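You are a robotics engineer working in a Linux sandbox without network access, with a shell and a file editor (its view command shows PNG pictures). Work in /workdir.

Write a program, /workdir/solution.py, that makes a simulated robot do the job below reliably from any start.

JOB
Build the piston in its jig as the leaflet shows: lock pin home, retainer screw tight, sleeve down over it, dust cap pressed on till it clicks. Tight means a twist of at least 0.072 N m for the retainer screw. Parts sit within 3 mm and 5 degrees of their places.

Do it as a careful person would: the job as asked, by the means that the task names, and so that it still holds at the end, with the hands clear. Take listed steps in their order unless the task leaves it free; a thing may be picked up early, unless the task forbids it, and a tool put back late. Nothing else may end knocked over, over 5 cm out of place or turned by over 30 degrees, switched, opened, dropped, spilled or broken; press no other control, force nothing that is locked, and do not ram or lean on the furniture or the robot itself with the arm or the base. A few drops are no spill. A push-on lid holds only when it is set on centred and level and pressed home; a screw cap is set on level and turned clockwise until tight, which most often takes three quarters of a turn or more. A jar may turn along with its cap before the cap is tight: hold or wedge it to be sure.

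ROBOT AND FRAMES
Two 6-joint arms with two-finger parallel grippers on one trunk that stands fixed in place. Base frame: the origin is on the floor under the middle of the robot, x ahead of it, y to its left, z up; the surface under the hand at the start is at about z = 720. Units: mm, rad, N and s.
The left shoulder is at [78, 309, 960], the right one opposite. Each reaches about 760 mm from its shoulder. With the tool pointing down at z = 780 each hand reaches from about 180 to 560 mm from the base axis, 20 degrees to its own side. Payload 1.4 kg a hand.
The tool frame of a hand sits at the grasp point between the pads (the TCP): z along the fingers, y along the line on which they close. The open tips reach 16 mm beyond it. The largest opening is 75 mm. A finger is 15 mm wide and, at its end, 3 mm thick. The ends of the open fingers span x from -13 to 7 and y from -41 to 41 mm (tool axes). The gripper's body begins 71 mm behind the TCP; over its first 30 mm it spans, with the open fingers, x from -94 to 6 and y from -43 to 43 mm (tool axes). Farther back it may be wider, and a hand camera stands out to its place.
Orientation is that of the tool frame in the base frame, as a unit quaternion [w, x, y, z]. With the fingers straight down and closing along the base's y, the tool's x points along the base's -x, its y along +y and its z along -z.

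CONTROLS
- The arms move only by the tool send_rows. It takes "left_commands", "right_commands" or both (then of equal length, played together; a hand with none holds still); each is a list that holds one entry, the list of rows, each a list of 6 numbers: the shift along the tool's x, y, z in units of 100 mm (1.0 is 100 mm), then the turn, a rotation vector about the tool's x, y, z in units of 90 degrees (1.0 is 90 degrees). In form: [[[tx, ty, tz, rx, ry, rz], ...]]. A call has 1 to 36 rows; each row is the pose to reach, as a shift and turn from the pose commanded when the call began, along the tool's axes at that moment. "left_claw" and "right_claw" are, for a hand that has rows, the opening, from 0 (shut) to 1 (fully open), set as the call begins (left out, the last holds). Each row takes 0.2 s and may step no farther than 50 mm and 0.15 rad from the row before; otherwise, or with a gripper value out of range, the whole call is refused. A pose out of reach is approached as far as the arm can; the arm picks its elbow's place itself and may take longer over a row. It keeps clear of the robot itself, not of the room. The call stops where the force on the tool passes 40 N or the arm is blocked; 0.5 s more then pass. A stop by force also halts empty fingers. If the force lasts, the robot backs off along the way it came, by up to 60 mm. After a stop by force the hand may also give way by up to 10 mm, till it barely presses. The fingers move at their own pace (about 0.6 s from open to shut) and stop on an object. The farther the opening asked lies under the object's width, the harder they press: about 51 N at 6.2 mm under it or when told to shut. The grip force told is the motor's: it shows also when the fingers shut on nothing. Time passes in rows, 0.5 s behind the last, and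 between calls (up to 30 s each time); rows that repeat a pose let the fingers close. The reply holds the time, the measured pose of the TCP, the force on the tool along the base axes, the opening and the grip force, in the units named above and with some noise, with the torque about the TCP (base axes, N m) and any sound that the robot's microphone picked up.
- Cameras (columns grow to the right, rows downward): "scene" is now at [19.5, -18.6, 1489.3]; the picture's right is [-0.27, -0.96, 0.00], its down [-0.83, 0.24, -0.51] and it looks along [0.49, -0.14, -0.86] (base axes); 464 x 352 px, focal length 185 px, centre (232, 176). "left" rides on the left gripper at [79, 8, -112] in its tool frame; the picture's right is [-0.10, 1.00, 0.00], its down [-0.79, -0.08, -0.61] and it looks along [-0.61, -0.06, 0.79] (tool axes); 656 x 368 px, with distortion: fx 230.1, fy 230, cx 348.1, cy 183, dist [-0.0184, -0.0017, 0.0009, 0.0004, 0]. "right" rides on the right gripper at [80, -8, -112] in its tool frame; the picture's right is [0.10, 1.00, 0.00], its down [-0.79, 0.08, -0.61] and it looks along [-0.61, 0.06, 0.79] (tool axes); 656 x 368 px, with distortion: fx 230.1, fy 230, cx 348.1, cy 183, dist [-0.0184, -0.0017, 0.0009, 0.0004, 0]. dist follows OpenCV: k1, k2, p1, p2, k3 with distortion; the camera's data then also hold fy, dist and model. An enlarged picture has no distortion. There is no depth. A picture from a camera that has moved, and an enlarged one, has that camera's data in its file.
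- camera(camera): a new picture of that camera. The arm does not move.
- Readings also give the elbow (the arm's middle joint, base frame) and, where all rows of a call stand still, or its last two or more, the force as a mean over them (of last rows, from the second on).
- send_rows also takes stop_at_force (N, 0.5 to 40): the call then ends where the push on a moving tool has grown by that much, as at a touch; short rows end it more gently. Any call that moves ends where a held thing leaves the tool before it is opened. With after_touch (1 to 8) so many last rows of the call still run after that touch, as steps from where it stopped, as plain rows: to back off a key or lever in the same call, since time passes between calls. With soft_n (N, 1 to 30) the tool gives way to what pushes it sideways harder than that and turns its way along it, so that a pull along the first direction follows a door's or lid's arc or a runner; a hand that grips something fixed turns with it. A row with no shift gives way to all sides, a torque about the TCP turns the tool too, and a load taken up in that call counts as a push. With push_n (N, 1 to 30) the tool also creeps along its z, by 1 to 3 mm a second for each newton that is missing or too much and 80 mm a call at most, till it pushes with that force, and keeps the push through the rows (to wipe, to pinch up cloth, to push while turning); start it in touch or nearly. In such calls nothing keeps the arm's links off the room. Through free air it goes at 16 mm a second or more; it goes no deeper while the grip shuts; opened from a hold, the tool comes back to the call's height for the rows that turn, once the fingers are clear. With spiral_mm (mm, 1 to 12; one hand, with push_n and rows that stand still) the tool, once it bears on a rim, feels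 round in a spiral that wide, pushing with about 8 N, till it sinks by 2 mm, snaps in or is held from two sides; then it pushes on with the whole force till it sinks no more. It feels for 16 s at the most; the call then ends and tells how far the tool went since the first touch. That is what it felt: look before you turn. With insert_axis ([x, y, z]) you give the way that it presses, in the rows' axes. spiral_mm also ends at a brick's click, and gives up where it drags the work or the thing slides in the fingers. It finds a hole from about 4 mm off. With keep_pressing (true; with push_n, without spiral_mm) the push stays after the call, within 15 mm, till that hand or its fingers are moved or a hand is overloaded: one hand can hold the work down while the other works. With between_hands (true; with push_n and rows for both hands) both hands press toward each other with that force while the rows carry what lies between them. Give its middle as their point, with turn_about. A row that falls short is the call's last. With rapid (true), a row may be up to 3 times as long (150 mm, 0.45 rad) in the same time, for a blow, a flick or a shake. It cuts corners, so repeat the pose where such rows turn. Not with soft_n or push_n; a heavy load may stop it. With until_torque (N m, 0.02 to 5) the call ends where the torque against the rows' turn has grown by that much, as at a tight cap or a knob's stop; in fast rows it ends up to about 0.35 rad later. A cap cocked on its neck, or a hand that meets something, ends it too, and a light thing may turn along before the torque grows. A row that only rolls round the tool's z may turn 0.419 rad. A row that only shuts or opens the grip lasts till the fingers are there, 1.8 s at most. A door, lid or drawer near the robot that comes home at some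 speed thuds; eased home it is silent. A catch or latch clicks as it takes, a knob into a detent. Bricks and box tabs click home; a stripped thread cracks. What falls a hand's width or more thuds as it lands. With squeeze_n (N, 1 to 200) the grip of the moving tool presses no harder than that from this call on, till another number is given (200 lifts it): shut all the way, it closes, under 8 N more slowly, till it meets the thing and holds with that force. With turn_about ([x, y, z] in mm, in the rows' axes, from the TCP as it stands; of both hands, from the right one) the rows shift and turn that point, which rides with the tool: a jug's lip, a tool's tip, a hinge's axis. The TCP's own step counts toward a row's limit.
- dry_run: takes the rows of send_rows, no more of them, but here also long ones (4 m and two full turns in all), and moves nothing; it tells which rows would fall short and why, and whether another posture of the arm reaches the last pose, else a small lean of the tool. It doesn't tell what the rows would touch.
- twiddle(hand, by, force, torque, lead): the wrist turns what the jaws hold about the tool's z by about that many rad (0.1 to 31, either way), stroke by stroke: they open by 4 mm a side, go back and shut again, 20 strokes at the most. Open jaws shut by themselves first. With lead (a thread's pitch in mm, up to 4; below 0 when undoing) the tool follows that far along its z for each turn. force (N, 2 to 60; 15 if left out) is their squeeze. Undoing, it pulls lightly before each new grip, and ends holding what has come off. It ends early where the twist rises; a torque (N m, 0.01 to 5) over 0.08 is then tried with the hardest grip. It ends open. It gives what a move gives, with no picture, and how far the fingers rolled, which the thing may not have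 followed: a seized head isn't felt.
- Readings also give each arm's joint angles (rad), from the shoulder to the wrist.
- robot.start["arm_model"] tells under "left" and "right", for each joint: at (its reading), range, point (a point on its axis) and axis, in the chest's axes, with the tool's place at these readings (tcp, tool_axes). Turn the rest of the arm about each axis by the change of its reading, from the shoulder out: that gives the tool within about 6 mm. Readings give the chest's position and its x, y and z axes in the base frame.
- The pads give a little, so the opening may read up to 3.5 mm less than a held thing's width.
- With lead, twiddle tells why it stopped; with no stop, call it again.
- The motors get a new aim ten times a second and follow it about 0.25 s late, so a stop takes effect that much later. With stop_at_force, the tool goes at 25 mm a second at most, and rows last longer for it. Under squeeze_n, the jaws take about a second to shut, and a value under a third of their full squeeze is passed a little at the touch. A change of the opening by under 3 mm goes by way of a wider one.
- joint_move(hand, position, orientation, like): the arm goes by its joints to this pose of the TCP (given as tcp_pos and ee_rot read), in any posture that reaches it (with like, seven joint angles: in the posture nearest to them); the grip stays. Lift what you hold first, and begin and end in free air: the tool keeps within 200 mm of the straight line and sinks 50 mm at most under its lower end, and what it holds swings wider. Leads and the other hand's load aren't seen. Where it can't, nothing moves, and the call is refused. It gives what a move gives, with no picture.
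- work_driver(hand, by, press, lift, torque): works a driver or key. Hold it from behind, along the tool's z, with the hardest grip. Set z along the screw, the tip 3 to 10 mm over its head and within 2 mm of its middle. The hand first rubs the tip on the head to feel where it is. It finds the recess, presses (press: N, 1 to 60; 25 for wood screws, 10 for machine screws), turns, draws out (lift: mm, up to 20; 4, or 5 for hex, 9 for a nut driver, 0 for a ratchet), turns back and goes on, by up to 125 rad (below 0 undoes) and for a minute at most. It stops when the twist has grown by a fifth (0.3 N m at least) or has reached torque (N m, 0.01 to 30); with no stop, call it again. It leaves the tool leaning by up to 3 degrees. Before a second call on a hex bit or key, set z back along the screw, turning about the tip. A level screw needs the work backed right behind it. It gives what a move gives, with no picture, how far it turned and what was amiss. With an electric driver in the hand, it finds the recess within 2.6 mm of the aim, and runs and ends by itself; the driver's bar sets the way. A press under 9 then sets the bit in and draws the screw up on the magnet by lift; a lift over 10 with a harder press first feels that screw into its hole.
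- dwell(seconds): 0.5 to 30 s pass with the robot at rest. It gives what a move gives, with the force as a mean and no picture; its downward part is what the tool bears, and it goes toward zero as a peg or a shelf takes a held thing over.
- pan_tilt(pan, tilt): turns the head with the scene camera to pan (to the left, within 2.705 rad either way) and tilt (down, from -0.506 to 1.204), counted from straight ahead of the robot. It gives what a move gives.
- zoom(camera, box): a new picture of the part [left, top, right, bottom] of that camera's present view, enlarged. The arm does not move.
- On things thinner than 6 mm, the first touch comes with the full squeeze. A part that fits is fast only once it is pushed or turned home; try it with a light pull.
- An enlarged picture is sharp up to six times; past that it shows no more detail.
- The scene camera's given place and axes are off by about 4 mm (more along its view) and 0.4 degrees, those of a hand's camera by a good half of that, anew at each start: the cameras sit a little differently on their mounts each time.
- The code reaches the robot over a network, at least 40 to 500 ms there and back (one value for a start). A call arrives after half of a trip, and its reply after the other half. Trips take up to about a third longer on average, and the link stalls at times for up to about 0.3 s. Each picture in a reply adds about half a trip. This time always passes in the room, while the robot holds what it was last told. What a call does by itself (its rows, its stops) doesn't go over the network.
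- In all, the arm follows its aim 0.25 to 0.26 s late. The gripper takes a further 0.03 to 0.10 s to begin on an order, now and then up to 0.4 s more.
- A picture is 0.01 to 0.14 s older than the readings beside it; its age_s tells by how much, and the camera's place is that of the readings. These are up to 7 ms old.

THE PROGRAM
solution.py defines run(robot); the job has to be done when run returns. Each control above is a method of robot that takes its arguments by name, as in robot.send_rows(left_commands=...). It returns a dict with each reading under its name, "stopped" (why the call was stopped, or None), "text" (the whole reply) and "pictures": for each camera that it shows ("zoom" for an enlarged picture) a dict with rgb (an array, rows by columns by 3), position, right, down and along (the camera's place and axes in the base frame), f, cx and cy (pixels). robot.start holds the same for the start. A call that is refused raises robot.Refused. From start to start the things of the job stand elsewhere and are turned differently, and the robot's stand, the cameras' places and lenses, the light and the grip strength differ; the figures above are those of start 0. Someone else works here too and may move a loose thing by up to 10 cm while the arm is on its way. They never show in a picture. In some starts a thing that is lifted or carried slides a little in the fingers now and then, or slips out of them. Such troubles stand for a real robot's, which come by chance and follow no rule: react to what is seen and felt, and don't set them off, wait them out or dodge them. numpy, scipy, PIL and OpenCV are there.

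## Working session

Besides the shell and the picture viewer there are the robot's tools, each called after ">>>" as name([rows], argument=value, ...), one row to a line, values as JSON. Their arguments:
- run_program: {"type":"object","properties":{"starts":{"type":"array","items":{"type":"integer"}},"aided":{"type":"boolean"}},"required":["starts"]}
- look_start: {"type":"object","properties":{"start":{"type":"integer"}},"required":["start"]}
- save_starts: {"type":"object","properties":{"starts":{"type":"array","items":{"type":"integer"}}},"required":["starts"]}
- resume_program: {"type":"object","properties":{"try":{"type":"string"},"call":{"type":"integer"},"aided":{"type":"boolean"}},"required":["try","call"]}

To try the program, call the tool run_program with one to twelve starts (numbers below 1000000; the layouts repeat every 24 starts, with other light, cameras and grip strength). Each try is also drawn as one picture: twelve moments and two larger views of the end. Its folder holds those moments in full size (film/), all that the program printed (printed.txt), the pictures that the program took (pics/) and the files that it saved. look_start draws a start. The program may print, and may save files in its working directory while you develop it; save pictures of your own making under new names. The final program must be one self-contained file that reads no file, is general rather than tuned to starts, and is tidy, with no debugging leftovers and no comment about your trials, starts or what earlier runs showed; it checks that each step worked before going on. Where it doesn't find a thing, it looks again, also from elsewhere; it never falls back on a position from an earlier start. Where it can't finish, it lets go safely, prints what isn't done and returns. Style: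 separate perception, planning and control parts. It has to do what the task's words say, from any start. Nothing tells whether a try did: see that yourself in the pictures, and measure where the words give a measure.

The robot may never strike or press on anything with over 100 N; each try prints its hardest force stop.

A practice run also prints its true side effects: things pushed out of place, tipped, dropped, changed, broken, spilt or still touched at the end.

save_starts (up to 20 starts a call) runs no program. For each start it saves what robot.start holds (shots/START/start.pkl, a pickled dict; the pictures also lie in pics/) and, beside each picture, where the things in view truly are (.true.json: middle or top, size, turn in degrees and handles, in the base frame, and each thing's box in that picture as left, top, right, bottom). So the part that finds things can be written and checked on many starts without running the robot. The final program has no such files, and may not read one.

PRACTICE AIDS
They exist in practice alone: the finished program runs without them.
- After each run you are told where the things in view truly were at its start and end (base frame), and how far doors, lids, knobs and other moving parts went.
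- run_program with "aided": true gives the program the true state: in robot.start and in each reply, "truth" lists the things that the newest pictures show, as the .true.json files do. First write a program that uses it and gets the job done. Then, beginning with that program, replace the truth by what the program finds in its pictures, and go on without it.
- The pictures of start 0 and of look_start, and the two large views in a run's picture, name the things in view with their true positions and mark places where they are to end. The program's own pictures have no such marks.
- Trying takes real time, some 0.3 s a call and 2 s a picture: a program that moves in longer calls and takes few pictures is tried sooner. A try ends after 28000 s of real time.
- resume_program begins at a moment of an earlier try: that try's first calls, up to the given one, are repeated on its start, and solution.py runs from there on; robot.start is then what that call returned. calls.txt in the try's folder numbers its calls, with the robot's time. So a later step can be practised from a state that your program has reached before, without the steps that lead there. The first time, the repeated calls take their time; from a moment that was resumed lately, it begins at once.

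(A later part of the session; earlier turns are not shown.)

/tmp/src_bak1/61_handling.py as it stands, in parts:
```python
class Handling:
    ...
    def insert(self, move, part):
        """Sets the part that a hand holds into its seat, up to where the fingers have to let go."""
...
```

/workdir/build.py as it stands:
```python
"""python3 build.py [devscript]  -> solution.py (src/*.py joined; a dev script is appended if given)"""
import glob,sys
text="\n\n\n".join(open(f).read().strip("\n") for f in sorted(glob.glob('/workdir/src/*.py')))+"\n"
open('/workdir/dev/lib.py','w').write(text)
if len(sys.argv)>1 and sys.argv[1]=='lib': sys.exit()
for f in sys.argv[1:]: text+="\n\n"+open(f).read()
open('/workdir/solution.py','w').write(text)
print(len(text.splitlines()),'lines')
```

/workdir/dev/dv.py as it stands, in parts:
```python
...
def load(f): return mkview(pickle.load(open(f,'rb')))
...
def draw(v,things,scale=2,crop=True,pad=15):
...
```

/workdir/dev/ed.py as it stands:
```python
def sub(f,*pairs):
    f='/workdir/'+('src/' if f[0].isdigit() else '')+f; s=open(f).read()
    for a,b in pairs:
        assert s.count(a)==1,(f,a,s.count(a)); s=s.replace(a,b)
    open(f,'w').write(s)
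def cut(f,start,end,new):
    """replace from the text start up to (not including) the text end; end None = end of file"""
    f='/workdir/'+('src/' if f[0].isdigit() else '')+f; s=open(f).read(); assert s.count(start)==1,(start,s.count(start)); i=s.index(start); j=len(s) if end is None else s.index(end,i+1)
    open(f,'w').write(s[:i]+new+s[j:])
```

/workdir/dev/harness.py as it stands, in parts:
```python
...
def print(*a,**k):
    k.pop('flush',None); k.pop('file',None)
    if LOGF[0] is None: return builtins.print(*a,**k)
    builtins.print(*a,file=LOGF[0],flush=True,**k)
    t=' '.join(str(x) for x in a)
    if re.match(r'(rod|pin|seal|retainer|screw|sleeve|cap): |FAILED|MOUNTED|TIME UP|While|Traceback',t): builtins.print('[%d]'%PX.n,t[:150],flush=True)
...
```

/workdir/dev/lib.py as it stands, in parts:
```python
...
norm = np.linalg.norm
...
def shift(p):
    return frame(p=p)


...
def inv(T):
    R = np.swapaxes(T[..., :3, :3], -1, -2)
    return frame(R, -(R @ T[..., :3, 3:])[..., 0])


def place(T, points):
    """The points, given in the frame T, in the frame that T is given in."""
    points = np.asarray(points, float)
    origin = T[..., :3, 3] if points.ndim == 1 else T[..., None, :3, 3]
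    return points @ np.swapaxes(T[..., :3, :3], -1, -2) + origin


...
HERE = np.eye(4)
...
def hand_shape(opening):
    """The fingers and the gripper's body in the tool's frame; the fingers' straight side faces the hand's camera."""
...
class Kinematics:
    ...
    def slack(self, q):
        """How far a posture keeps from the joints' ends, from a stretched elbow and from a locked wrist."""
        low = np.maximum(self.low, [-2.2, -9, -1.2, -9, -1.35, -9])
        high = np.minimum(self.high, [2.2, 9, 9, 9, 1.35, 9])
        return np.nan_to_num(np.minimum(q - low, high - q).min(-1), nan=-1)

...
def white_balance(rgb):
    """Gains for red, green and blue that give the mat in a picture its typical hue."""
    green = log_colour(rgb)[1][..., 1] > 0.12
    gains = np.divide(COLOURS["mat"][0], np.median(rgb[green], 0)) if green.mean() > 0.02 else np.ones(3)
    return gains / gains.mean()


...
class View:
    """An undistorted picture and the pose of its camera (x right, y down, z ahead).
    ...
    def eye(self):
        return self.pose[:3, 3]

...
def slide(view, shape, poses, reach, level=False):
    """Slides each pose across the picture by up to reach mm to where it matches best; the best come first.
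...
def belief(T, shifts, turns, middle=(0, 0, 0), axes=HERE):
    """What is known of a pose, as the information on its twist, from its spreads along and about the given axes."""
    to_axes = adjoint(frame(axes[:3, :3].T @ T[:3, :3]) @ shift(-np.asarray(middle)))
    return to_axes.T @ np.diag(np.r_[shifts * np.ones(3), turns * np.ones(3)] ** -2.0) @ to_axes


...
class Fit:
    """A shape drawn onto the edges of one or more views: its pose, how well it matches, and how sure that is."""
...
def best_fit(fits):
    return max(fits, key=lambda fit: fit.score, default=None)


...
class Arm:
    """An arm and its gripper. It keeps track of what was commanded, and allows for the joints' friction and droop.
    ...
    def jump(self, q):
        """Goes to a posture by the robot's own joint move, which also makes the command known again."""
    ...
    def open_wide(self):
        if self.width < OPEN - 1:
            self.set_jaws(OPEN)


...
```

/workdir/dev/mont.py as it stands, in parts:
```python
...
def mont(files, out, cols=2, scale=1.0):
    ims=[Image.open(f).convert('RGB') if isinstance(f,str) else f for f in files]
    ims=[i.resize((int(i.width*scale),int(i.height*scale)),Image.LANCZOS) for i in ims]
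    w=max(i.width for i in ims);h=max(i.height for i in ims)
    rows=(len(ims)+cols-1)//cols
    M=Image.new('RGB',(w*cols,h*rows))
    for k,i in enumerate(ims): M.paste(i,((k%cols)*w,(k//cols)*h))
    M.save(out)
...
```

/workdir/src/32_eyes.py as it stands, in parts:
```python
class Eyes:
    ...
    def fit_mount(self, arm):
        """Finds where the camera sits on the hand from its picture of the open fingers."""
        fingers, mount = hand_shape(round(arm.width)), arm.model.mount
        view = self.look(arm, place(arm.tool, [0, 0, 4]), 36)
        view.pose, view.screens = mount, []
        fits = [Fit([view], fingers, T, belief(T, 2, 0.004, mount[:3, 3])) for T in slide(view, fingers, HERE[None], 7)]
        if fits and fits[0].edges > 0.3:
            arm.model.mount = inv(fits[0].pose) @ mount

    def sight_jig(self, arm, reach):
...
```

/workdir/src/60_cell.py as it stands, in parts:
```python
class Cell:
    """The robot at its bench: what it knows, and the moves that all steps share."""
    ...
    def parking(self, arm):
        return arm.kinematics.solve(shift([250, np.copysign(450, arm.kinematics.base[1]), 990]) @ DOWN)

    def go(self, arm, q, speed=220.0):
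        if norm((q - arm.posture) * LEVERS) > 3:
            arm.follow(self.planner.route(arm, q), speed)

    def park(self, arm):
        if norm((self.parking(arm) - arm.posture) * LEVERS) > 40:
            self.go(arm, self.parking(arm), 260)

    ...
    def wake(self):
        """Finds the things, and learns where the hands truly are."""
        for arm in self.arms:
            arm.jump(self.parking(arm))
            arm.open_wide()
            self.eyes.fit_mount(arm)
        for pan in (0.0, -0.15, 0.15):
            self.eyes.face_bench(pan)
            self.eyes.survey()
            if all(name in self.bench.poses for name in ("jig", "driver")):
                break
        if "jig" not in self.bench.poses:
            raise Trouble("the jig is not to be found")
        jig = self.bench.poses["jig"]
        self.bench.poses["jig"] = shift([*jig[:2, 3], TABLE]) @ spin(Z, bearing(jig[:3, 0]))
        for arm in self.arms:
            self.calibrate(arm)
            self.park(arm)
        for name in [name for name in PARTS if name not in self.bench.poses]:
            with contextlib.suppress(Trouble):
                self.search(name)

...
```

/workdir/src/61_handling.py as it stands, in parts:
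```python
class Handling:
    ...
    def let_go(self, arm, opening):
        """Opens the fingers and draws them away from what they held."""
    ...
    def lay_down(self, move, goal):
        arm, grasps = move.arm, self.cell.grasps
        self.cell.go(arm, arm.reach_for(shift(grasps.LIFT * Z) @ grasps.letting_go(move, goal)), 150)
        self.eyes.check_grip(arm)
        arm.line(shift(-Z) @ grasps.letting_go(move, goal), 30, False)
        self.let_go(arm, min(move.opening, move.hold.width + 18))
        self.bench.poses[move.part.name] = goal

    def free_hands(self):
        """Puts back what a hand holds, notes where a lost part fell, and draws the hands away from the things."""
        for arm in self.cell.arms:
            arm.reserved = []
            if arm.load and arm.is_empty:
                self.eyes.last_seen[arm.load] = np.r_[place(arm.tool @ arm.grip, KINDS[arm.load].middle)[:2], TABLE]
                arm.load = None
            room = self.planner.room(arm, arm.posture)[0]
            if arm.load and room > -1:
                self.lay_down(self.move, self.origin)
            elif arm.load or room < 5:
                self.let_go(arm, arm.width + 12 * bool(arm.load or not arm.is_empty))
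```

```bash
cd /workdir; grep -n "^def slide" -A42 src/30_vision.py; grep -n "^def best_fit" -B8 -A6 src/30_vision.py; grep -n "^class Fit" -A22 src/30_vision.py; grep -n "^NEAR\|^WIDE" src/*.py; ls runs | cut -c1-3 | uniq -c | tr '\n' ' '; cat src/40_planner.py | sed -n 1,125p
```

```text
182:def slide(view, shape, poses, reach, level=False):
183-    """Slides each pose across the picture by up to reach mm to where it matches best; the best come first.
184-
185-    With level, a pose keeps its height.
186-    """
187-    middle = shape.skin.mean(0)
188-    density = view.focal / max(np.median(view.depth(place(poses, middle))), 30)
189-    scale = int(np.clip(round(density * shape.gap * 0.8), 1, 8))
190-    span = int(np.ceil(min(reach * density / scale, 60)))
191-    pad = 2 * span + 1
192-    maps = np.pad(view.evidence(scale), ((0, 0), (pad, pad), (pad, pad)), constant_values=0.15)
193-    windows = sliding_window_view(maps, (pad, pad), (1, 2))
194-    found = []
195-    for T in poses:
196-        _, uv, normals, weights, in_sight = view.outline(shape, T)
197-        spots, colours = view.spots(shape, T)
198-        if in_sight.sum() < 10:
199-            continue
200-        unseen = weights[~in_sight].sum() / weights.sum()
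201-        some = np.flatnonzero(in_sight)[::1 + in_sight.sum() // 160]
202-        channels = np.r_[np.round(bearing(normals[some]) * WAYS / np.pi) % WAYS, [CHANNEL[c] for c in colours]]
203-        shares = np.r_[weights[some] / weights[some].sum(), np.full(len(spots), 0.35 / max(len(spots), 1))]
204-        cells = np.round((np.vstack([uv[some], spots]) + 0.5) / scale).astype(int) + span + 1
205-        scores = np.tensordot(shares.astype(np.float32), windows[channels.astype(int), cells[:, 1], cells[:, 0]], 1)
206-        centre = place(T, middle)
207-        pixel = view.project(centre) + (np.array(np.unravel_index(scores.argmax(), scores.shape)[::-1]) - span) * scale
208-        goal = view.at_height(pixel, centre[2]) if level else view.eye + view.ray(pixel) * norm(centre - view.eye)
209-        found.append((scores.max() * (1 - 0.4 * unseen), shift(goal - centre) @ T))
210-    return [T for _, T in sorted(found, key=lambda item: -item[0])]
211-
212-
213-def belief(T, shifts, turns, middle=(0, 0, 0), axes=HERE):
214-    """What is known of a pose, as the information on its twist, from its spreads along and about the given axes."""
215-    to_axes = adjoint(frame(axes[:3, :3].T @ T[:3, :3]) @ shift(-np.asarray(middle)))
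216-    return to_axes.T @ np.diag(np.r_[shifts * np.ones(3), turns * np.ones(3)] ** -2.0) @ to_axes
217-
218-
219-NEAR, WIDE = (8, 6, 4, 3, 2.5, 2), (14, 11, 8, 6, 4, 3, 2.5, 2)
220-
221-
222-class Fit:
223-    """A shape drawn onto the edges of one or more views: its pose, how well it matches, and how sure that is."""
224-
274-        extent = 2 * shape.gap * np.sum((found - 0.3 * np.minimum(weights[ok], 1)) / crowd.sum(1))
275-        spots, colours = view.spots(shape, T)
276-        rgb = view.rgb[tuple(spots.round().astype(int).T[::-1])]
277-        right = [np.minimum(1, 2 * likeness(rgb[colours == c], c)).sum() for c in set(colours)]
278-        seen = weights[ok].sum() / weights.sum()
279-        return np.average(found, weights=weights[ok]), (sum(right) + 0.5) / (len(spots) + 1), seen, extent
280-
281-
282:def best_fit(fits):
283-    return max(fits, key=lambda fit: fit.score, default=None)
284-
285-
286-def merits(fits):
287-    """For rival fits of one thing: a pose that hides most of its edges must not win by that."""
288-    scores, extents = np.array([(fit.score, fit.extent) for fit in fits]).T
222:class Fit:
223-    """A shape drawn onto the edges of one or more views: its pose, how well it matches, and how sure that is."""
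224-
225-    def __init__(self, views, shape, T, prior, reaches=NEAR, anchor=None):
226-        self.anchor = T if anchor is None else anchor
227-        self.information = np.zeros((6, 6))
228-        for reach in reaches:
229-            matches = [m for m in (self.match(view, shape, T, reach) for view in views) if m]
230-            for _ in range(2):
231-                terms = [self.normal_equations(T, reach, *m) for m in matches]
232-                self.information = sum((t[0] for t in terms), np.zeros((6, 6)))
233-                pull = sum(t[1] for t in terms) - prior @ untwist(inv(self.anchor) @ T)
234-                T = T @ twist(np.linalg.solve(self.information + prior, pull))
235-        self.pose = T
236-        verdicts = np.array([self.judge(view, shape, T) for view in views])
237-        (self.edges, self.colour, self.seen, self.extent), self.worst = verdicts.mean(0), verdicts[:, 0].min()
238-        self.ribs = np.mean([view.ribs(shape, T) for view in views]) if shape.thread else 0.0
239-        self.score = self.edges * (0.4 + 0.6 * self.colour) * (0.6 + 0.4 * self.seen) + 0.5 * self.ribs
240-
241-    @staticmethod
242-    def match(view, shape, T, reach):
243-        points, uv, normals, weights, ok = view.outline(shape, T)
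244-        if ok.sum() >= 5:
src/30_vision.py:219:NEAR, WIDE = (8, 6, 4, 3, 2.5, 2), (14, 11, 8, 6, 4, 3, 2.5, 2)
      1 002       1 003       1 005       1 006       3 007       1 008       1 009       1 010       1 011       3 012       2 013       1 014      12 015       1 016       1 017       1 018       1 019       1 020       1 021       1 022       1 023       1 024       1 025       4 026       4 027       4 028       1 029       8 030       6 031       6 032       6 033       6 034      12 035      12 036       1 037       1 038       4 039      12 040       4 041      12 042 # ======================================================================================================
# Planning
# ======================================================================================================

LEVERS = np.array([500, 500, 400, 280, 280, 170])
ROOM = [Prism(shift([0, 0, 700]), [183, 450, 200]), Prism(shift([0, 0, 1200]), [60, 60, 400], 60),
        Prism(shift([900, 0, 900]), [100, 900, 400])]
FAR = 60.0
BATCH = 250


class Planner:
    """Finds postures and ways that keep the arms clear of the things, of the room and of each other."""

    def __init__(self, bench, arms):
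        self.bench, self.arms = bench, arms
        self.random = np.random.default_rng(0)

    def load_balls(self, arm):
        if arm.load is None:
            return NO_BALLS
        skin = place(arm.grip, self.bench.shapes[arm.load].skin)
        return np.c_[skin, np.ones(len(skin))][::1 + len(skin) // 60]

    def taken_up_by(self, arm):
        """The balls that cover an arm where it is and where it is about to go."""
        spots, sizes = arm.model.balls(np.array([arm.posture, *arm.reserved]), arm.width, self.load_balls(arm))
        return spots.reshape(-1, 3), np.tile(sizes, len(spots))

    def clearance(self, arm, q, opening=None, extra=None, but=(), alone=False, slack=0.04):
        """For each posture, the least distance of arm, hand and load from all but the things in but (up to FAR).

        It is -FAR for a posture that has less than that slack to the ends of the arm's range.
        """
        q = np.atleast_2d(q)
        if len(q) > BATCH:
            batches = np.array_split(q, len(q) // BATCH + 1)
            return np.concatenate([self.clearance(arm, batch, opening, extra, but, alone, slack) for batch in batches])
        least = np.full(len(q), -FAR)
        ok = arm.kinematics.slack(q) > slack
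        if ok.any():
            centres, radii = arm.model.balls(q[ok], arm.width if opening is None else opening,
                                             self.load_balls(arm) if extra is None else extra)
            gaps = np.minimum(centres[..., 2] - TABLE - radii, FAR)
            radii = np.broadcast_to(radii, gaps.shape)
            squares = (centres ** 2).sum(-1)
            for prism in self.bench.prisms(but) + ROOM:
                middle = prism.pose[:3, 3]
                near = squares - 2 * centres @ middle + middle @ middle < (norm(prism.half) + radii + gaps) ** 2
                near[:, :3] = False
                if near.any():
                    gaps[near] = np.minimum(gaps[near], prism.distance(centres[near]) - radii[near])
            least[ok] = gaps.min(1)
            if not alone:
                spots, sizes = self.taken_up_by(arm.other)
                apart = np.sqrt(abs(squares[..., None] - 2 * centres @ spots.T + (spots ** 2).sum(1)))
                least[ok] = np.minimum(least[ok], (apart - sizes - radii[..., None]).min((1, 2)) - 10)
        return least

    def risk(self, arm, q, opening):
        """A cost for postures near to the things that a touch would upset; their places are known only from afar."""
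        centres, radii = arm.model.balls(q, opening)
        prisms = self.bench.prisms([name for name in self.bench.poses if name not in ("driver", "leaflet")])
        gaps = np.min([(prism.distance(centres) - radii).min(1) for prism in prisms], 0, initial=FAR)
        return 4 * np.exp(-np.maximum(gaps, 0) / 5)

    def room(self, arm, q):
        """The clearance of postures that the arm is known to reach."""
        return self.clearance(arm, q, slack=-0.5)

    def route(self, arm, goal, margin=25.0):
        """Postures that lead to the goal, with that margin to all things or else with a smaller one."""
        for margin, widening in ((margin, 0.25), (14, 0.25), (14, 0.1), (14, 0.05), (11, 0.02), (11, 0.02)):
            way = self.way(arm, goal, margin, widening)
            if way is not None:
                return way
        raise NoWay(f"no free way for the {arm.side} arm")

    def way(self, arm, goal, margin, widening):
        """The shortest way over random stopovers, or None. From the room at both ends it widens to the margin."""
        ends = np.array([arm.posture, goal])
        poses, room = arm.model.tool(ends), self.room(arm, ends)
        nodes = np.vstack([ends, self.stopovers(arm, poses, margin)])
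        lengths = norm((nodes[:, None] - nodes) * LEVERS, axis=2) + 30
        checked = set()
        for _ in range(150):
            total, previous = dijkstra(lengths, indices=0, return_predecessors=True)
            if total[1] > 1e6:
                break
            stops = [1]
            while stops[0]:
                stops.insert(0, previous[stops[0]])
            for a, b in zip(stops, stops[1:]):
                if (a, b) not in checked:
                    q = np.linspace(nodes[a], nodes[b], int(lengths[a, b] / 14) + 2)
                    away = norm(arm.model.tool(q)[:, None, :3, 3] - poses[:, :3, 3], axis=2)
                    if (self.room(arm, q) < np.minimum(margin, (room - 1.5 + widening * away).min(1))).any():
                        lengths[a, b] = lengths[b, a] = 1e7
                        break
                    checked.add((a, b))
            else:
                return nodes[stops[1:]]
        return None

    def stopovers(self, arm, ends, margin):
        """Free postures above and behind both ends of a way, and scattered between them."""
        random, count = self.random, 150
        inward = unit((arm.kinematics.base - ends[:, :3, 3]) * [1, 1, 0])
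        near = [shift(up * Z + back * inward[i]) @ ends[i] for i in (0, 1) for up, back in
                ((30, 0), (60, 0), (110, 0), (180, 0), (40, 40), (90, 60), (160, 90), (0, 60), (30, 130))]
        near += [T @ shift(-back * Z) for T in ends for back in (40, 90)]
        near += [shift(random.normal(0, 35, 3) + 30 * Z) @ T for T in ends for _ in range(10)]
        poses = between(ends[0], ends[1], count - 1)
        poses[:, :3, :3] = rotation(np.outer(random.normal(0, 0.4, count), Z)) @ poses[:, :3, :3]
        poses[:, :3, 3] += random.normal(0, 90, (count, 3)) + 60 * Z + 70 * inward.mean(0)
        q = arm.model.solve(np.vstack([near, poses]), 1)
        needed = np.r_[np.full(len(near), min(margin, 8)), np.full(count, margin + 5)]
        return q[self.clearance(arm, q) > needed][:80]

    def viewpoints(self, arm, target, distances, margin=25.0, lift=(12, 26), but=(), count=1500):
        """Free postures, and their cameras' places, from which the hand's camera sees a target past its fingers."""
        random = self.random
        wrist = random.uniform([-1.5, -1.0, -1.9], [0.3, 1.0, 1.9], (count, 3))
        toward = spin(Z, bearing(target - arm.kinematics.base))
        R = toward @ spin(Y, wrist[:, 0]) @ spin(X, wrist[:, 1]) @ spin(Z, wrist[:, 2]) @ DOWN
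```

```bash
cd /workdir; python3 - <<'E'
import sys
sys.path.insert(0,'dev')
from ed import *
sub('32_eyes.py',('''        """Finds where the camera sits on the hand from its picture of the open fingers."""
''','''        """Finds where the camera sits on the hand from its picture of the open fingers; gives whether they match well."""
'''),('''        fits = [Fit([view], fingers, T, belief(T, 2, 0.004, mount[:3, 3])) for T in slide(view, fingers, HERE[None], 7)]
        if fits and fits[0].edges > 0.3:
            arm.model.mount = inv(fits[0].pose) @ mount
''','''        starts = slide(view, fingers, shift(np.outer(np.arange(-14, 15, 2), mount[:3, 2])), 10)
        fit = best_fit(Fit([view], fingers, T, belief(T, 2, 0.004, mount[:3, 3])) for T in [HERE, *starts[:5]])
        if fit.edges > 0.3:
            arm.model.mount = inv(fit.pose) @ mount
        return fit.edges > 0.65
'''))
sub('60_cell.py',('''            arm.open_wide()
            self.eyes.fit_mount(arm)
''','''            arm.open_wide()
            for roll in (0.5, -0.5, 0):
                if self.eyes.fit_mount(arm):
                    break
                arm.jump(self.parking(arm) + roll * np.eye(6)[5])
'''))
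sub('61_handling.py',('''        arm, grasps = move.arm, self.cell.grasps
        self.cell.go(''','''        arm, grasps = move.arm, self.cell.grasps
        with contextlib.suppress(Trouble):
            self.cell.park(arm.other)
        self.cell.go('''),('''            elif arm.load or room < 5:
                self.let_go(arm, arm.width + 12 * bool(arm.load or not arm.is_empty))
''','''            elif arm.load or room < 5:
                with contextlib.suppress(Stopped):
                    self.let_go(arm, arm.width + 12 * bool(arm.load or not arm.is_empty))
'''))
E
python3 build.py lib >/dev/null; cd dev; cat > t91.py <<'E'
from dv import *
import json,re,os,time
from PIL import Image
class R:
    Refused=Exception
ims=[]
for d in sorted(glob.glob('/workdir/runs/04[012]_start*')):
    s=int(d.split('start')[1])
    if not os.path.exists(d+'/pics/004_zoom.json'): print('skip',d); continue
    R.start=pickle.load(open(f'/workdir/shots/{s}/start.pkl','rb'))
    out=[]
    for side,c in (('left',2),('right',4)):
        arm=Arm(R,side); arm.width=75
        g=white_balance(R.start['pictures'][side]['rgb'])
        j=json.load(open(f'{d}/pics/00{c}_zoom.json'))
        rgb=np.array(Image.open(f'{d}/pics/00{c}_zoom.png').convert('RGB'))
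        rgb=np.uint8(np.minimum(rgb*g+.5,255))
        mount=arm.model.mount; fingers=hand_shape(75)
        view=View(rgb,j['f'],(j['cx'],j['cy']),mount); view.screens=[]
        old=[Fit([view],fingers,T,belief(T,2,0.004,mount[:3,3])) for T in slide(view,fingers,HERE[None],7)][0]
        e=object.__new__(Eyes); e.look=lambda *a:view
        ok=e.fit_mount(arm); P=mount@inv(arm.model.mount)
        f=Fit([view],fingers,P,belief(P,.001,1e-5),(2,))
        out.append('%s old %.2f new %.2f %s tip %s diff %.1f'%(side[0],old.edges,f.edges,ok,np.round(place(P,16*Z)-16*Z,1),norm(place(P-old.pose,16*Z))))
        if s in(136,144): ims.append(draw(view,[(fingers,P)],1,False))
    print(s,' | '.join(out))
mont(ims,'/tmp/a.png',2)
for side in ('left','right'):
    arm=Arm(R,side); q=Cell.parking(None,arm); print(side,[round(float(arm.kinematics.slack(q+r*np.eye(6)[5])),2) for r in (.5,-.5,0)])
E
python3 t91.py
```

```text
124 l old 0.81 new 0.81 True tip [-2.3 -1.2 -2.7] diff 0.0 | r old 0.82 new 0.82 True tip [-3.3  1.7  1.3] diff 0.0
125 l old 0.81 new 0.81 True tip [-2.   0.8  0.3] diff 0.0 | r old 0.84 new 0.84 True tip [ 0.2 -0.7 -1.6] diff 0.1
126 l old 0.81 new 0.82 True tip [-0.2  1.2 -1.7] diff 0.1 | r old 0.82 new 0.82 True tip [-2.6 -0.8  0.5] diff 0.0
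127 l old 0.80 new 0.80 True tip [ 1.7 -2.8 -1.7] diff 0.1 | r old 0.82 new 0.83 True tip [-1.  -0.5 -1.1] diff 0.1
128 l old 0.77 new 0.78 True tip [-0.7 -0.8 -2.8] diff 0.1 | r old 0.81 new 0.81 True tip [0.6 1.9 0.5] diff 0.0
129 l old 0.81 new 0.81 True tip [-2.3 -1.3 -1.1] diff 0.1 | r old 0.84 new 0.84 True tip [-1.9 -0.6 -2. ] diff 0.1
130 l old 0.81 new 0.82 True tip [ 1.  -4.2  1.7] diff 0.1 | r old 0.81 new 0.81 True tip [ 0.3  2.  -0.1] diff 0.0
131 l old 0.83 new 0.83 True tip [-2.5  0.2 -0.6] diff 0.0 | r old 0.84 new 0.85 True tip [ 0.7 -1.1 -2. ] diff 0.1
132 l old 0.82 new 0.82 True tip [-3.5 -2.5  2.9] diff 0.1 | r old 0.83 new 0.83 True tip [-1.4 -0.2 -1. ] diff 0.1
133 l old 0.77 new 0.77 True tip [-2.3 -0.3  2.5] diff 0.1 | r old 0.80 new 0.81 True tip [ 1.9  0.6 -3.8] diff 0.2
134 l old 0.84 new 0.84 True tip [-1.8 -0.4 -2.8] diff 0.1 | r old 0.84 new 0.84 True tip [-1.9 -0.9 -0.2] diff 0.0
135 l old 0.82 new 0.82 True tip [ 0.6  0.4 -1.6] diff 0.0 | r old 0.80 new 0.80 True tip [-2.  -0.3 -0.4] diff 0.1
121 l old 0.78 new 0.78 True tip [-3.5 -0.7 -1.2] diff 0.0 | r old 0.53 new 0.82 True tip [-3.4 -1.2  4.4] diff 4.5
123 l old 0.83 new 0.83 True tip [-1.7  0.8  0.6] diff 0.1 | r old 0.31 new 0.84 True tip [-4.7  0.5  6.9] diff 7.4
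128 l old 0.77 new 0.78 True tip [-0.6 -0.8 -2.8] diff 0.2 | r old 0.81 new 0.81 True tip [0.6 1.9 0.5] diff 0.1
131 l old 0.83 new 0.83 True tip [-2.5  0.2 -0.6] diff 0.0 | r old 0.85 new 0.85 True tip [ 0.7 -1.1 -2. ] diff 0.1
136 l old 0.77 new 0.78 True tip [ 3.4 -0.4  0. ] diff 0.1 | r old 0.26 new 0.84 True tip [ 4.5 -0.3 -6.8] diff 8.5
137 l old 0.82 new 0.82 True tip [-1.5  2.2 -2.5] diff 0.1 | r old 0.82 new 0.82 True tip [-2.  -1.3  1. ] diff 0.1
138 l old 0.82 new 0.82 True tip [ 0.8 -3.2 -4.6] diff 0.1 | r old 0.79 new 0.81 True tip [ 2.7 -3.2 -4.5] diff 0.3
139 l old 0.82 new 0.84 True tip [ 2.4  0.6 -3.4] diff 0.2 | r old 0.78 new 0.79 True tip [ 0.4  0.3 -1.2] diff 0.2
140 l old 0.83 new 0.83 True tip [ 1.3 -4.7 -0.2] diff 0.0 | r old 0.82 new 0.83 True tip [ 2.7 -2.4 -3.9] diff 0.1
141 l old 0.83 new 0.83 True tip [-3.1  0.3 -0.6] diff 0.0 | r old 0.82 new 0.82 True tip [-0.2  0.4 -2.6] diff 0.0
142 l old 0.83 new 0.83 True tip [-1.8  1.4 -2.9] diff 0.1 | r old 0.79 new 0.79 True tip [ 0.5 -3.  -1.9] diff 0.0
143 l old 0.82 new 0.83 True tip [ 1.9 -1.4 -1.7] diff 0.1 | r old 0.81 new 0.82 True tip [4.7 0.6 0.1] diff 0.2
144 l old 0.79 new 0.79 True tip [-4.3  1.6  0.1] diff 0.0 | r old 0.53 new 0.83 True tip [-4.7 -0.2  4.1] diff 4.7
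145 l old 0.78 new 0.78 True tip [-0.5 -0.4  0.5] diff 0.0 | r old 0.82 new 0.82 True tip [-3.9  3.4  1.6] diff 0.1
146 l old 0.79 new 0.80 True tip [-2.9 -2.3  2.6] diff 0.1 | r old 0.81 new 0.82 True tip [-4.1  4.1  4.1] diff 0.2
147 l old 0.49 new 0.83 True tip [ 2.6  4.2 -4.7] diff 3.6 | r old 0.84 new 0.84 True tip [-2.1 -1.1  3.7] diff 0.1
left [0.18, 0.18, 0.18]
right [0.18, 0.18, 0.18]
```

View /tmp/a.png

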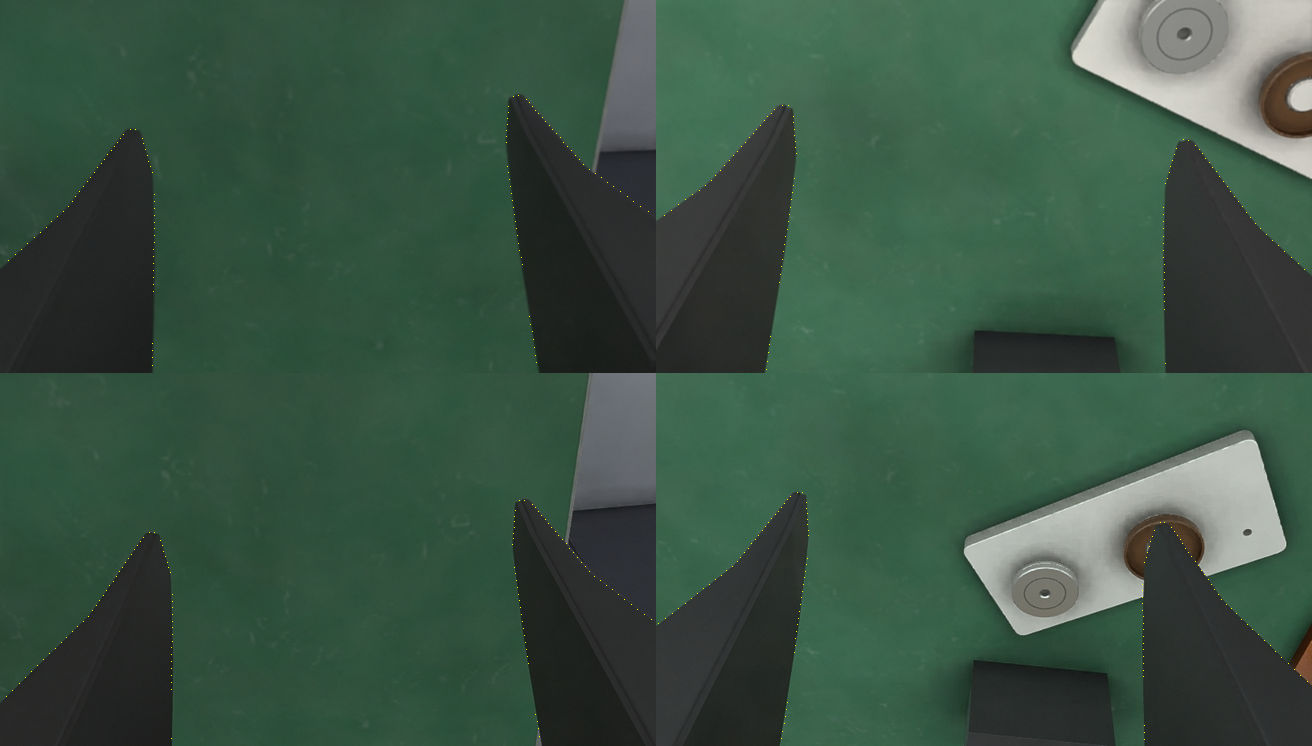

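```bash
cd /workdir; python3 build.py; python3 dev/unused.py; awk 'length>130' solution.py | wc -l; python3 -c "import solution; print('ok')"; diff backup/solution_042.py solution.py; cp solution.py backup/solution_043.py; cp -r src backup/src_043
```

```text
2966 lines
unused []
undefined []
0
ok
1457c1457
<         """Finds where the camera sits on the hand from its picture of the open fingers."""
---
>         """Finds where the camera sits on the hand from its picture of the open fingers; gives whether they match well."""
1461,1463c1461,1465
<         fits = [Fit([view], fingers, T, belief(T, 2, 0.004, mount[:3, 3])) for T in slide(view, fingers, HERE[None], 7)]
<         if fits and fits[0].edges > 0.3:
<             arm.model.mount = inv(fits[0].pose) @ mount
---
>         starts = slide(view, fingers, shift(np.outer(np.arange(-14, 15, 2), mount[:3, 2])), 10)
>         fit = best_fit(Fit([view], fingers, T, belief(T, 2, 0.004, mount[:3, 3])) for T in [HERE, *starts[:5]])
>         if fit.edges > 0.3:
>             arm.model.mount = inv(fit.pose) @ mount
>         return fit.edges > 0.65
2432c2434,2437
<             self.eyes.fit_mount(arm)
---
>             for roll in (0.5, -0.5, 0):
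>                 if self.eyes.fit_mount(arm):
>                     break
>                 arm.jump(self.parking(arm) + roll * np.eye(6)[5])
2650a2656,2657
>         with contextlib.suppress(Trouble):
>             self.cell.park(arm.other)
2668c2675,2676
<                 self.let_go(arm, arm.width + 12 * bool(arm.load or not arm.is_empty))
---
>                 with contextlib.suppress(Stopped):
>                     self.let_go(arm, arm.width + 12 * bool(arm.load or not arm.is_empty))
```

>>> run_program(starts=[136,144,148,149,150,151,152,153], aided=false)

```text
start 136: the program ran to its end; ended at 1677 s after 786 calls; force stops 0; side effects: none; picture: runs/045_start136/film.png
truly, at the start (base frame, mm): piston rod middle [587.0, -93.0, 745.0], turned -154.0 degrees; lock pin middle [554.0, 233.0, 729.0], turned -164.0 degrees; cup seal middle [348.0, -282.0, 745.0], turned -113.0 degrees; cup retainer middle [316.0, -355.0, 745.0], turned -113.0 degrees; flanged sleeve middle [422.0, 90.0, 746.0], turned -6.0 degrees; retainer screw middle [449.0, -38.0, 728.0], turned -149.0 degrees; dust cap middle [301.0, -111.0, 730.0], turned -41.0 degrees; white seal board middle [338.0, -305.0, 733.0], turned -113.0 degrees; electric cross screwdriver middle [599.0, -400.0, 879.0], turned -90.0 degrees; way bar (green end pushed in: it drives in; red: o middle [594.0, -400.0, 828.0], slid to 5.0 (shut -5.0, open 5.0); electric cross screwdriver shaft middle [600.0, -400.0, 775.0], turned to -0.0 degrees (shut 0.0, open 360.0)
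truly, at the end (base frame, mm): piston rod middle [520.0, -149.0, 773.0], turned -92.0 degrees; lock pin middle [504.0, -149.0, 753.0], turned -90.0 degrees; cup seal middle [519.0, -150.0, 810.0], turned -104.0 degrees; flanged sleeve middle [519.0, -150.0, 804.0], turned -30.0 degrees; retainer screw middle [520.0, -149.0, 813.0], turned 118.0 degrees; dust cap middle [519.0, -150.0, 835.0], turned -71.0 degrees; white seal board middle [338.0, -305.0, 733.0], turned -113.0 degrees; electric cross screwdriver middle [599.0, -400.0, 879.0], turned -90.0 degrees; way bar (green end pushed in: it drives in; red: o middle [594.0, -400.0, 828.0], slid to 5.0 (shut -5.0, open 5.0); electric cross screwdriver shaft middle [600.0, -400.0, 775.0], turned to -0.0 degrees (shut 0.0, open 360.0)
truly, parts that move: way bar (green end pushed in: it drives in; red: o slides from -5 (shut) to 5 (open) mm: 5 at the start, 5 to 5 on the way, 5 at the end; electric cross screwdriver shaft turns from 0 (shut) to 360 (open) degrees: -0 at the start, -0 to -0 on the way, -0 at the end
rod: something holds the left arm up
The piston is built.

start 144: the program ran to its end; ended at 1897 s after 772 calls; force stops 0; side effects: none; picture: runs/045_start144/film.png
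truly, at the start (base frame, mm): piston rod middle [392.0, -110.0, 741.0], turned 134.0 degrees; lock pin middle [450.0, 129.0, 729.0], turned -172.0 degrees; cup seal middle [421.0, -346.0, 745.0], turned -57.0 degrees; cup retainer middle [465.0, -413.0, 745.0], turned -57.0 degrees; flanged sleeve middle [620.0, 140.0, 746.0], turned -94.0 degrees; retainer screw middle [528.0, -54.0, 728.0], turned 20.0 degrees; dust cap middle [557.0, 221.0, 730.0], turned 96.0 degrees; white seal board middle [435.0, -367.0, 733.0], turned -57.0 degrees; electric cross screwdriver middle [599.0, -400.0, 879.0], turned -90.0 degrees; way bar (green end pushed in: it drives in; red: o middle [594.0, -400.0, 828.0], slid to 5.0 (shut -5.0, open 5.0); electric cross screwdriver shaft middle [600.0, -400.0, 775.0], turned to -0.0 degrees (shut 0.0, open 360.0); piston fork middle [580.0, 50.0, 758.0], turned -90.0 degrees
truly, at the end (base frame, mm): piston rod middle [520.0, -149.0, 773.0], turned 89.0 degrees; lock pin middle [505.0, -149.0, 753.0], turned -91.0 degrees; flanged sleeve middle [520.0, -149.0, 804.0], turned -109.0 degrees; retainer screw middle [520.0, -149.0, 813.0], turned -120.0 degrees; dust cap middle [520.0, -149.0, 835.0], turned 80.0 degrees; white seal board middle [435.0, -367.0, 733.0], turned -57.0 degrees; electric cross screwdriver middle [599.0, -400.0, 879.0], turned -90.0 degrees; way bar (green end pushed in: it drives in; red: o middle [594.0, -400.0, 828.0], slid to 5.0 (shut -5.0, open 5.0); electric cross screwdriver shaft middle [600.0, -400.0, 775.0], turned to -0.0 degrees (shut 0.0, open 360.0)
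truly, parts that move: way bar (green end pushed in: it drives in; red: o slides from -5 (shut) to 5 (open) mm: 5 at the start, 5 to 5 on the way, 5 at the end; electric cross screwdriver shaft turns from 0 (shut) to 360 (open) degrees: -0 at the start, -0 to -0 on the way, -0 at the end
pin: the pin slipped out of the fingers
sleeve: the sleeve slipped out of the fingers
The piston is built.

start 148: the program ran to its end; ended at 1475 s after 684 calls; force stops 0; side effects: none; picture: runs/045_start148/film.png
truly, at the start (base frame, mm): piston rod middle [714.0, 178.0, 741.0], turned -143.0 degrees; lock pin middle [397.0, -10.0, 729.0], turned -172.0 degrees; cup seal middle [416.0, -287.0, 745.0], turned -97.0 degrees; cup retainer middle [407.0, -366.0, 745.0], turned -97.0 degrees; flanged sleeve middle [473.0, 316.0, 746.0], turned -46.0 degrees; retainer screw middle [522.0, -408.0, 728.0], turned 131.0 degrees; dust cap middle [468.0, 115.0, 730.0], turned 26.0 degrees; white seal board middle [413.0, -312.0, 733.0], turned -97.0 degrees; electric cross screwdriver middle [599.0, -350.0, 879.0], turned -90.0 degrees; way bar (green end pushed in: it drives in; red: o middle [594.0, -350.0, 828.0], slid to 5.0 (shut -5.0, open 5.0); piston fork middle [580.0, 100.0, 758.0], turned -90.0 degrees; electric cross screwdriver shaft middle [600.0, -350.0, 775.0], turned to -0.0 degrees (shut 0.0, open 360.0)
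truly, at the end (base frame, mm): lock pin middle [505.0, -99.0, 753.0], turned -90.0 degrees; cup seal middle [520.0, -99.0, 810.0], turned -80.0 degrees; flanged sleeve middle [520.0, -99.0, 804.0], turned -84.0 degrees; retainer screw middle [520.0, -100.0, 813.0], turned 61.0 degrees; dust cap middle [520.0, -99.0, 836.0], turned -1.0 degrees; white seal board middle [413.0, -312.0, 733.0], turned -97.0 degrees; electric cross screwdriver middle [599.0, -350.0, 879.0], turned -90.0 degrees; way bar (green end pushed in: it drives in; red: o middle [594.0, -350.0, 828.0], slid to 5.0 (shut -5.0, open 5.0); electric cross screwdriver shaft middle [600.0, -350.0, 775.0], turned to -0.0 degrees (shut 0.0, open 360.0)
truly, parts that move: way bar (green end pushed in: it drives in; red: o slides from -5 (shut) to 5 (open) mm: 5 at the start, 5 to 5 on the way, 5 at the end; electric cross screwdriver shaft turns from 0 (shut) to 360 (open) degrees: -0 at the start, -0 to -0 on the way, -0 at the end
The piston is built.

start 149: the program ran to its end; ended at 1478 s after 685 calls; force stops 0; side effects: none; picture: runs/045_start149/film.png
truly, at the start (base frame, mm): piston rod middle [572.0, -141.0, 741.0], turned -155.0 degrees; lock pin middle [378.0, -38.0, 731.0], turned -34.0 degrees; cup seal middle [424.0, -391.0, 745.0], turned -67.0 degrees; cup retainer middle [455.0, -465.0, 745.0], turned -67.0 degrees; flanged sleeve middle [395.0, 120.0, 746.0], turned 153.0 degrees; retainer screw middle [301.0, -193.0, 728.0], turned 20.0 degrees; dust cap middle [573.0, 170.0, 730.0], turned -87.0 degrees; white seal board middle [434.0, -414.0, 733.0], turned -67.0 degrees; electric cross screwdriver middle [549.0, -400.0, 879.0], turned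 -90.0 degrees; way bar (green end pushed in: it drives in; red: o middle [544.0, -400.0, 828.0], slid to 5.0 (shut -5.0, open 5.0); electric cross screwdriver shaft middle [550.0, -400.0, 775.0], turned to -0.0 degrees (shut 0.0, open 360.0)
truly, at the end (base frame, mm): piston rod middle [470.0, -150.0, 773.0], turned 88.0 degrees; lock pin middle [455.0, -150.0, 753.0], turned -90.0 degrees; flanged sleeve middle [470.0, -150.0, 804.0], turned 117.0 degrees; dust cap middle [470.0, -150.0, 835.0], turned -122.0 degrees; electric cross screwdriver middle [549.0, -400.0, 879.0], turned -90.0 degrees; white seal board middle [434.0, -414.0, 733.0], turned -67.0 degrees; way bar (green end pushed in: it drives in; red: o middle [544.0, -400.0, 828.0], slid to 5.0 (shut -5.0, open 5.0); electric cross screwdriver shaft middle [550.0, -400.0, 775.0], turned to -0.0 degrees (shut 0.0, open 360.0)
truly, parts that move: way bar (green end pushed in: it drives in; red: o slides from -5 (shut) to 5 (open) mm: 5 at the start, 5 to 5 on the way, 5 at the end; electric cross screwdriver shaft turns from 0 (shut) to 360 (open) degrees: -0 at the start, -0 to -0 on the way, -0 at the end
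The piston is built.

start 150: the program ran to its end; ended at 1874 s after 727 calls; force stops 0; side effects: none; picture: runs/045_start150/film.png
truly, at the start (base frame, mm): piston rod middle [519.0, -216.0, 741.0], turned -5.0 degrees; lock pin middle [343.0, -70.0, 729.0], turned 22.0 degrees; cup seal middle [295.0, -239.0, 745.0], turned -87.0 degrees; cup retainer middle [300.0, -319.0, 745.0], turned -87.0 degrees; flanged sleeve middle [327.0, 184.0, 746.0], turned -169.0 degrees; dust cap middle [570.0, 197.0, 730.0], turned -14.0 degrees; white seal board middle [297.0, -264.0, 733.0], turned -87.0 degrees; electric cross screwdriver middle [549.0, -350.0, 879.0], turned -90.0 degrees; way bar (green end pushed in: it drives in; red: o middle [544.0, -350.0, 828.0], slid to 5.0 (shut -5.0, open 5.0); piston fork middle [530.0, 100.0, 758.0], turned -90.0 degrees; electric cross screwdriver shaft middle [550.0, -350.0, 775.0], turned to -0.0 degrees (shut 0.0, open 360.0)
truly, at the end (base frame, mm): piston rod middle [470.0, -100.0, 773.0], turned -92.0 degrees; lock pin middle [455.0, -100.0, 753.0], turned -91.0 degrees; cup seal middle [470.0, -101.0, 810.0], turned -124.0 degrees; cup retainer middle [470.0, -100.0, 813.0], turned -34.0 degrees; flanged sleeve middle [470.0, -101.0, 804.0], turned -172.0 degrees; dust cap middle [470.0, -101.0, 835.0], turned -59.0 degrees; white seal board middle [297.0, -264.0, 733.0], turned -87.0 degrees; electric cross screwdriver middle [549.0, -350.0, 879.0], turned -90.0 degrees; way bar (green end pushed in: it drives in; red: o middle [544.0, -350.0, 828.0], slid to 5.0 (shut -5.0, open 5.0); electric cross screwdriver shaft middle [550.0, -350.0, 775.0], turned to -0.0 degrees (shut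 0.0, open 360.0)
truly, parts that move: way bar (green end pushed in: it drives in; red: o slides from -5 (shut) to 5 (open) mm: 5 at the start, 5 to 5 on the way, 5 at the end; electric cross screwdriver shaft turns from 0 (shut) to 360 (open) degrees: -0 at the start, -0 to -0 on the way, -0 at the end
screw: the screw sits too deep in the fingers
The piston is built.

start 151: the program ran to its end; ended at 1566 s after 835 calls; force stops 0; side effects: none; picture: runs/045_start151/film.png
truly, at the start (base frame, mm): piston rod middle [502.0, 196.0, 741.0], turned -1.0 degrees; lock pin middle [640.0, -88.0, 729.0], turned -47.0 degrees; cup seal middle [429.0, -375.0, 745.0], turned -117.0 degrees; cup retainer middle [392.0, -446.0, 745.0], turned -117.0 degrees; flanged sleeve middle [395.0, -154.0, 746.0], turned -60.0 degrees; dust cap middle [295.0, 48.0, 730.0], turned -81.0 degrees; white seal board middle [417.0, -398.0, 733.0], turned -117.0 degrees; piston fork middle [580.0, 50.0, 758.0], turned -90.0 degrees; electric cross screwdriver middle [599.0, -400.0, 879.0], turned -90.0 degrees; way bar (green end pushed in: it drives in; red: o middle [594.0, -400.0, 828.0], slid to 5.0 (shut -5.0, open 5.0); electric cross screwdriver shaft middle [600.0, -400.0, 775.0], turned to -0.0 degrees (shut 0.0, open 360.0)
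truly, at the end (base frame, mm): lock pin middle [505.0, -149.0, 753.0], turned -90.0 degrees; cup seal middle [520.0, -149.0, 810.0], turned -90.0 degrees; cup retainer middle [520.0, -150.0, 813.0], turned -76.0 degrees; flanged sleeve middle [520.0, -150.0, 804.0], turned -67.0 degrees; dust cap middle [520.0, -150.0, 836.0], turned -159.0 degrees; white seal board middle [417.0, -398.0, 733.0], turned -117.0 degrees; electric cross screwdriver middle [599.0, -400.0, 879.0], turned -90.0 degrees; way bar (green end pushed in: it drives in; red: o middle [594.0, -400.0, 828.0], slid to 5.0 (shut -5.0, open 5.0); electric cross screwdriver shaft middle [600.0, -400.0, 775.0], turned to -0.0 degrees (shut 0.0, open 360.0)
truly, parts that move: way bar (green end pushed in: it drives in; red: o slides from -5 (shut) to 5 (open) mm: 5 at the start, 5 to 5 on the way, 5 at the end; electric cross screwdriver shaft turns from 0 (shut) to 360 (open) degrees: -0 at the start, -0 to -0 on the way, -0 at the end
cap: the cap is no longer there
The piston is built.

start 152: the program ran to its end; ended at 1426 s after 714 calls; force stops 0; side effects: none; picture: runs/045_start152/film.png
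truly, at the start (base frame, mm): piston rod middle [411.0, -120.0, 741.0], turned 59.0 degrees; lock pin middle [279.0, 3.0, 729.0], turned -142.0 degrees; cup seal middle [491.0, -382.0, 745.0], turned -104.0 degrees; cup retainer middle [471.0, -460.0, 745.0], turned -104.0 degrees; flanged sleeve middle [607.0, -59.0, 746.0], turned -84.0 degrees; dust cap middle [344.0, 227.0, 730.0], turned 65.0 degrees; white seal board middle [484.0, -407.0, 733.0], turned -104.0 degrees; piston fork middle [580.0, 50.0, 758.0], turned -90.0 degrees; electric cross screwdriver middle [599.0, -400.0, 879.0], turned -90.0 degrees; way bar (green end pushed in: it drives in; red: o middle [594.0, -400.0, 828.0], slid to 5.0 (shut -5.0, open 5.0); electric cross screwdriver shaft middle [600.0, -400.0, 775.0], turned to -0.0 degrees (shut 0.0, open 360.0)
truly, at the end (base frame, mm): piston rod middle [521.0, -150.0, 773.0], turned -90.0 degrees; lock pin middle [505.0, -150.0, 753.0], turned -91.0 degrees; cup seal middle [520.0, -150.0, 810.0], turned -72.0 degrees; cup retainer middle [520.0, -150.0, 813.0], turned -42.0 degrees; flanged sleeve middle [521.0, -150.0, 804.0], turned -77.0 degrees; dust cap middle [521.0, -150.0, 835.0], turned 20.0 degrees; white seal board middle [484.0, -407.0, 733.0], turned -104.0 degrees; electric cross screwdriver middle [599.0, -400.0, 879.0], turned -90.0 degrees; way bar (green end pushed in: it drives in; red: o middle [594.0, -400.0, 828.0], slid to 5.0 (shut -5.0, open 5.0); electric cross screwdriver shaft middle [600.0, -400.0, 775.0], turned to -0.0 degrees (shut 0.0, open 360.0)
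truly, parts that move: way bar (green end pushed in: it drives in; red: o slides from -5 (shut) to 5 (open) mm: 5 at the start, 5 to 5 on the way, 5 at the end; electric cross screwdriver shaft turns from 0 (shut) to 360 (open) degrees: -0 at the start, -0 to -0 on the way, -0 at the end
The piston is built.

start 153: the program ran to its end; ended at 1799 s after 725 calls; force stops 0; side effects: none; picture: runs/045_start153/film.png
truly, at the start (base frame, mm): piston rod middle [288.0, -153.0, 741.0], turned -171.0 degrees; lock pin middle [618.0, -252.0, 729.0], turned 0.0 degrees; cup seal middle [397.0, -331.0, 745.0], turned -123.0 degrees; cup retainer middle [353.0, -398.0, 745.0], turned -123.0 degrees; flanged sleeve middle [476.0, 73.0, 746.0], turned -77.0 degrees; retainer screw middle [406.0, -43.0, 728.0], turned 14.0 degrees; dust cap middle [622.0, 143.0, 730.0], turned 71.0 degrees; white seal board middle [383.0, -352.0, 733.0], turned -123.0 degrees; electric cross screwdriver middle [599.0, -400.0, 879.0], turned -90.0 degrees; way bar (green end pushed in: it drives in; red: o middle [594.0, -400.0, 828.0], slid to 5.0 (shut -5.0, open 5.0); electric cross screwdriver shaft middle [600.0, -400.0, 775.0], turned to -0.0 degrees (shut 0.0, open 360.0); piston fork middle [580.0, 50.0, 758.0], turned -90.0 degrees
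truly, at the end (base frame, mm): piston rod middle [520.0, -150.0, 773.0], turned 89.0 degrees; lock pin middle [505.0, -150.0, 753.0], turned -90.0 degrees; cup seal middle [520.0, -150.0, 810.0], turned -107.0 degrees; flanged sleeve middle [520.0, -151.0, 804.0], turned -97.0 degrees; retainer screw middle [520.0, -150.0, 813.0], turned -89.0 degrees; dust cap middle [520.0, -151.0, 835.0], turned 51.0 degrees; white seal board middle [383.0, -352.0, 733.0], turned -123.0 degrees; electric cross screwdriver middle [599.0, -400.0, 879.0], turned -90.0 degrees; way bar (green end pushed in: it drives in; red: o middle [594.0, -400.0, 828.0], slid to 5.0 (shut -5.0, open 5.0); electric cross screwdriver shaft middle [600.0, -400.0, 775.0], turned to -0.0 degrees (shut 0.0, open 360.0)
truly, parts that move: way bar (green end pushed in: it drives in; red: o slides from -5 (shut) to 5 (open) mm: 5 at the start, 5 to 5 on the way, 5 at the end; electric cross screwdriver shaft turns from 0 (shut) to 360 (open) degrees: -0 at the start, -0 to -0 on the way, -0 at the end
The piston is built.
```

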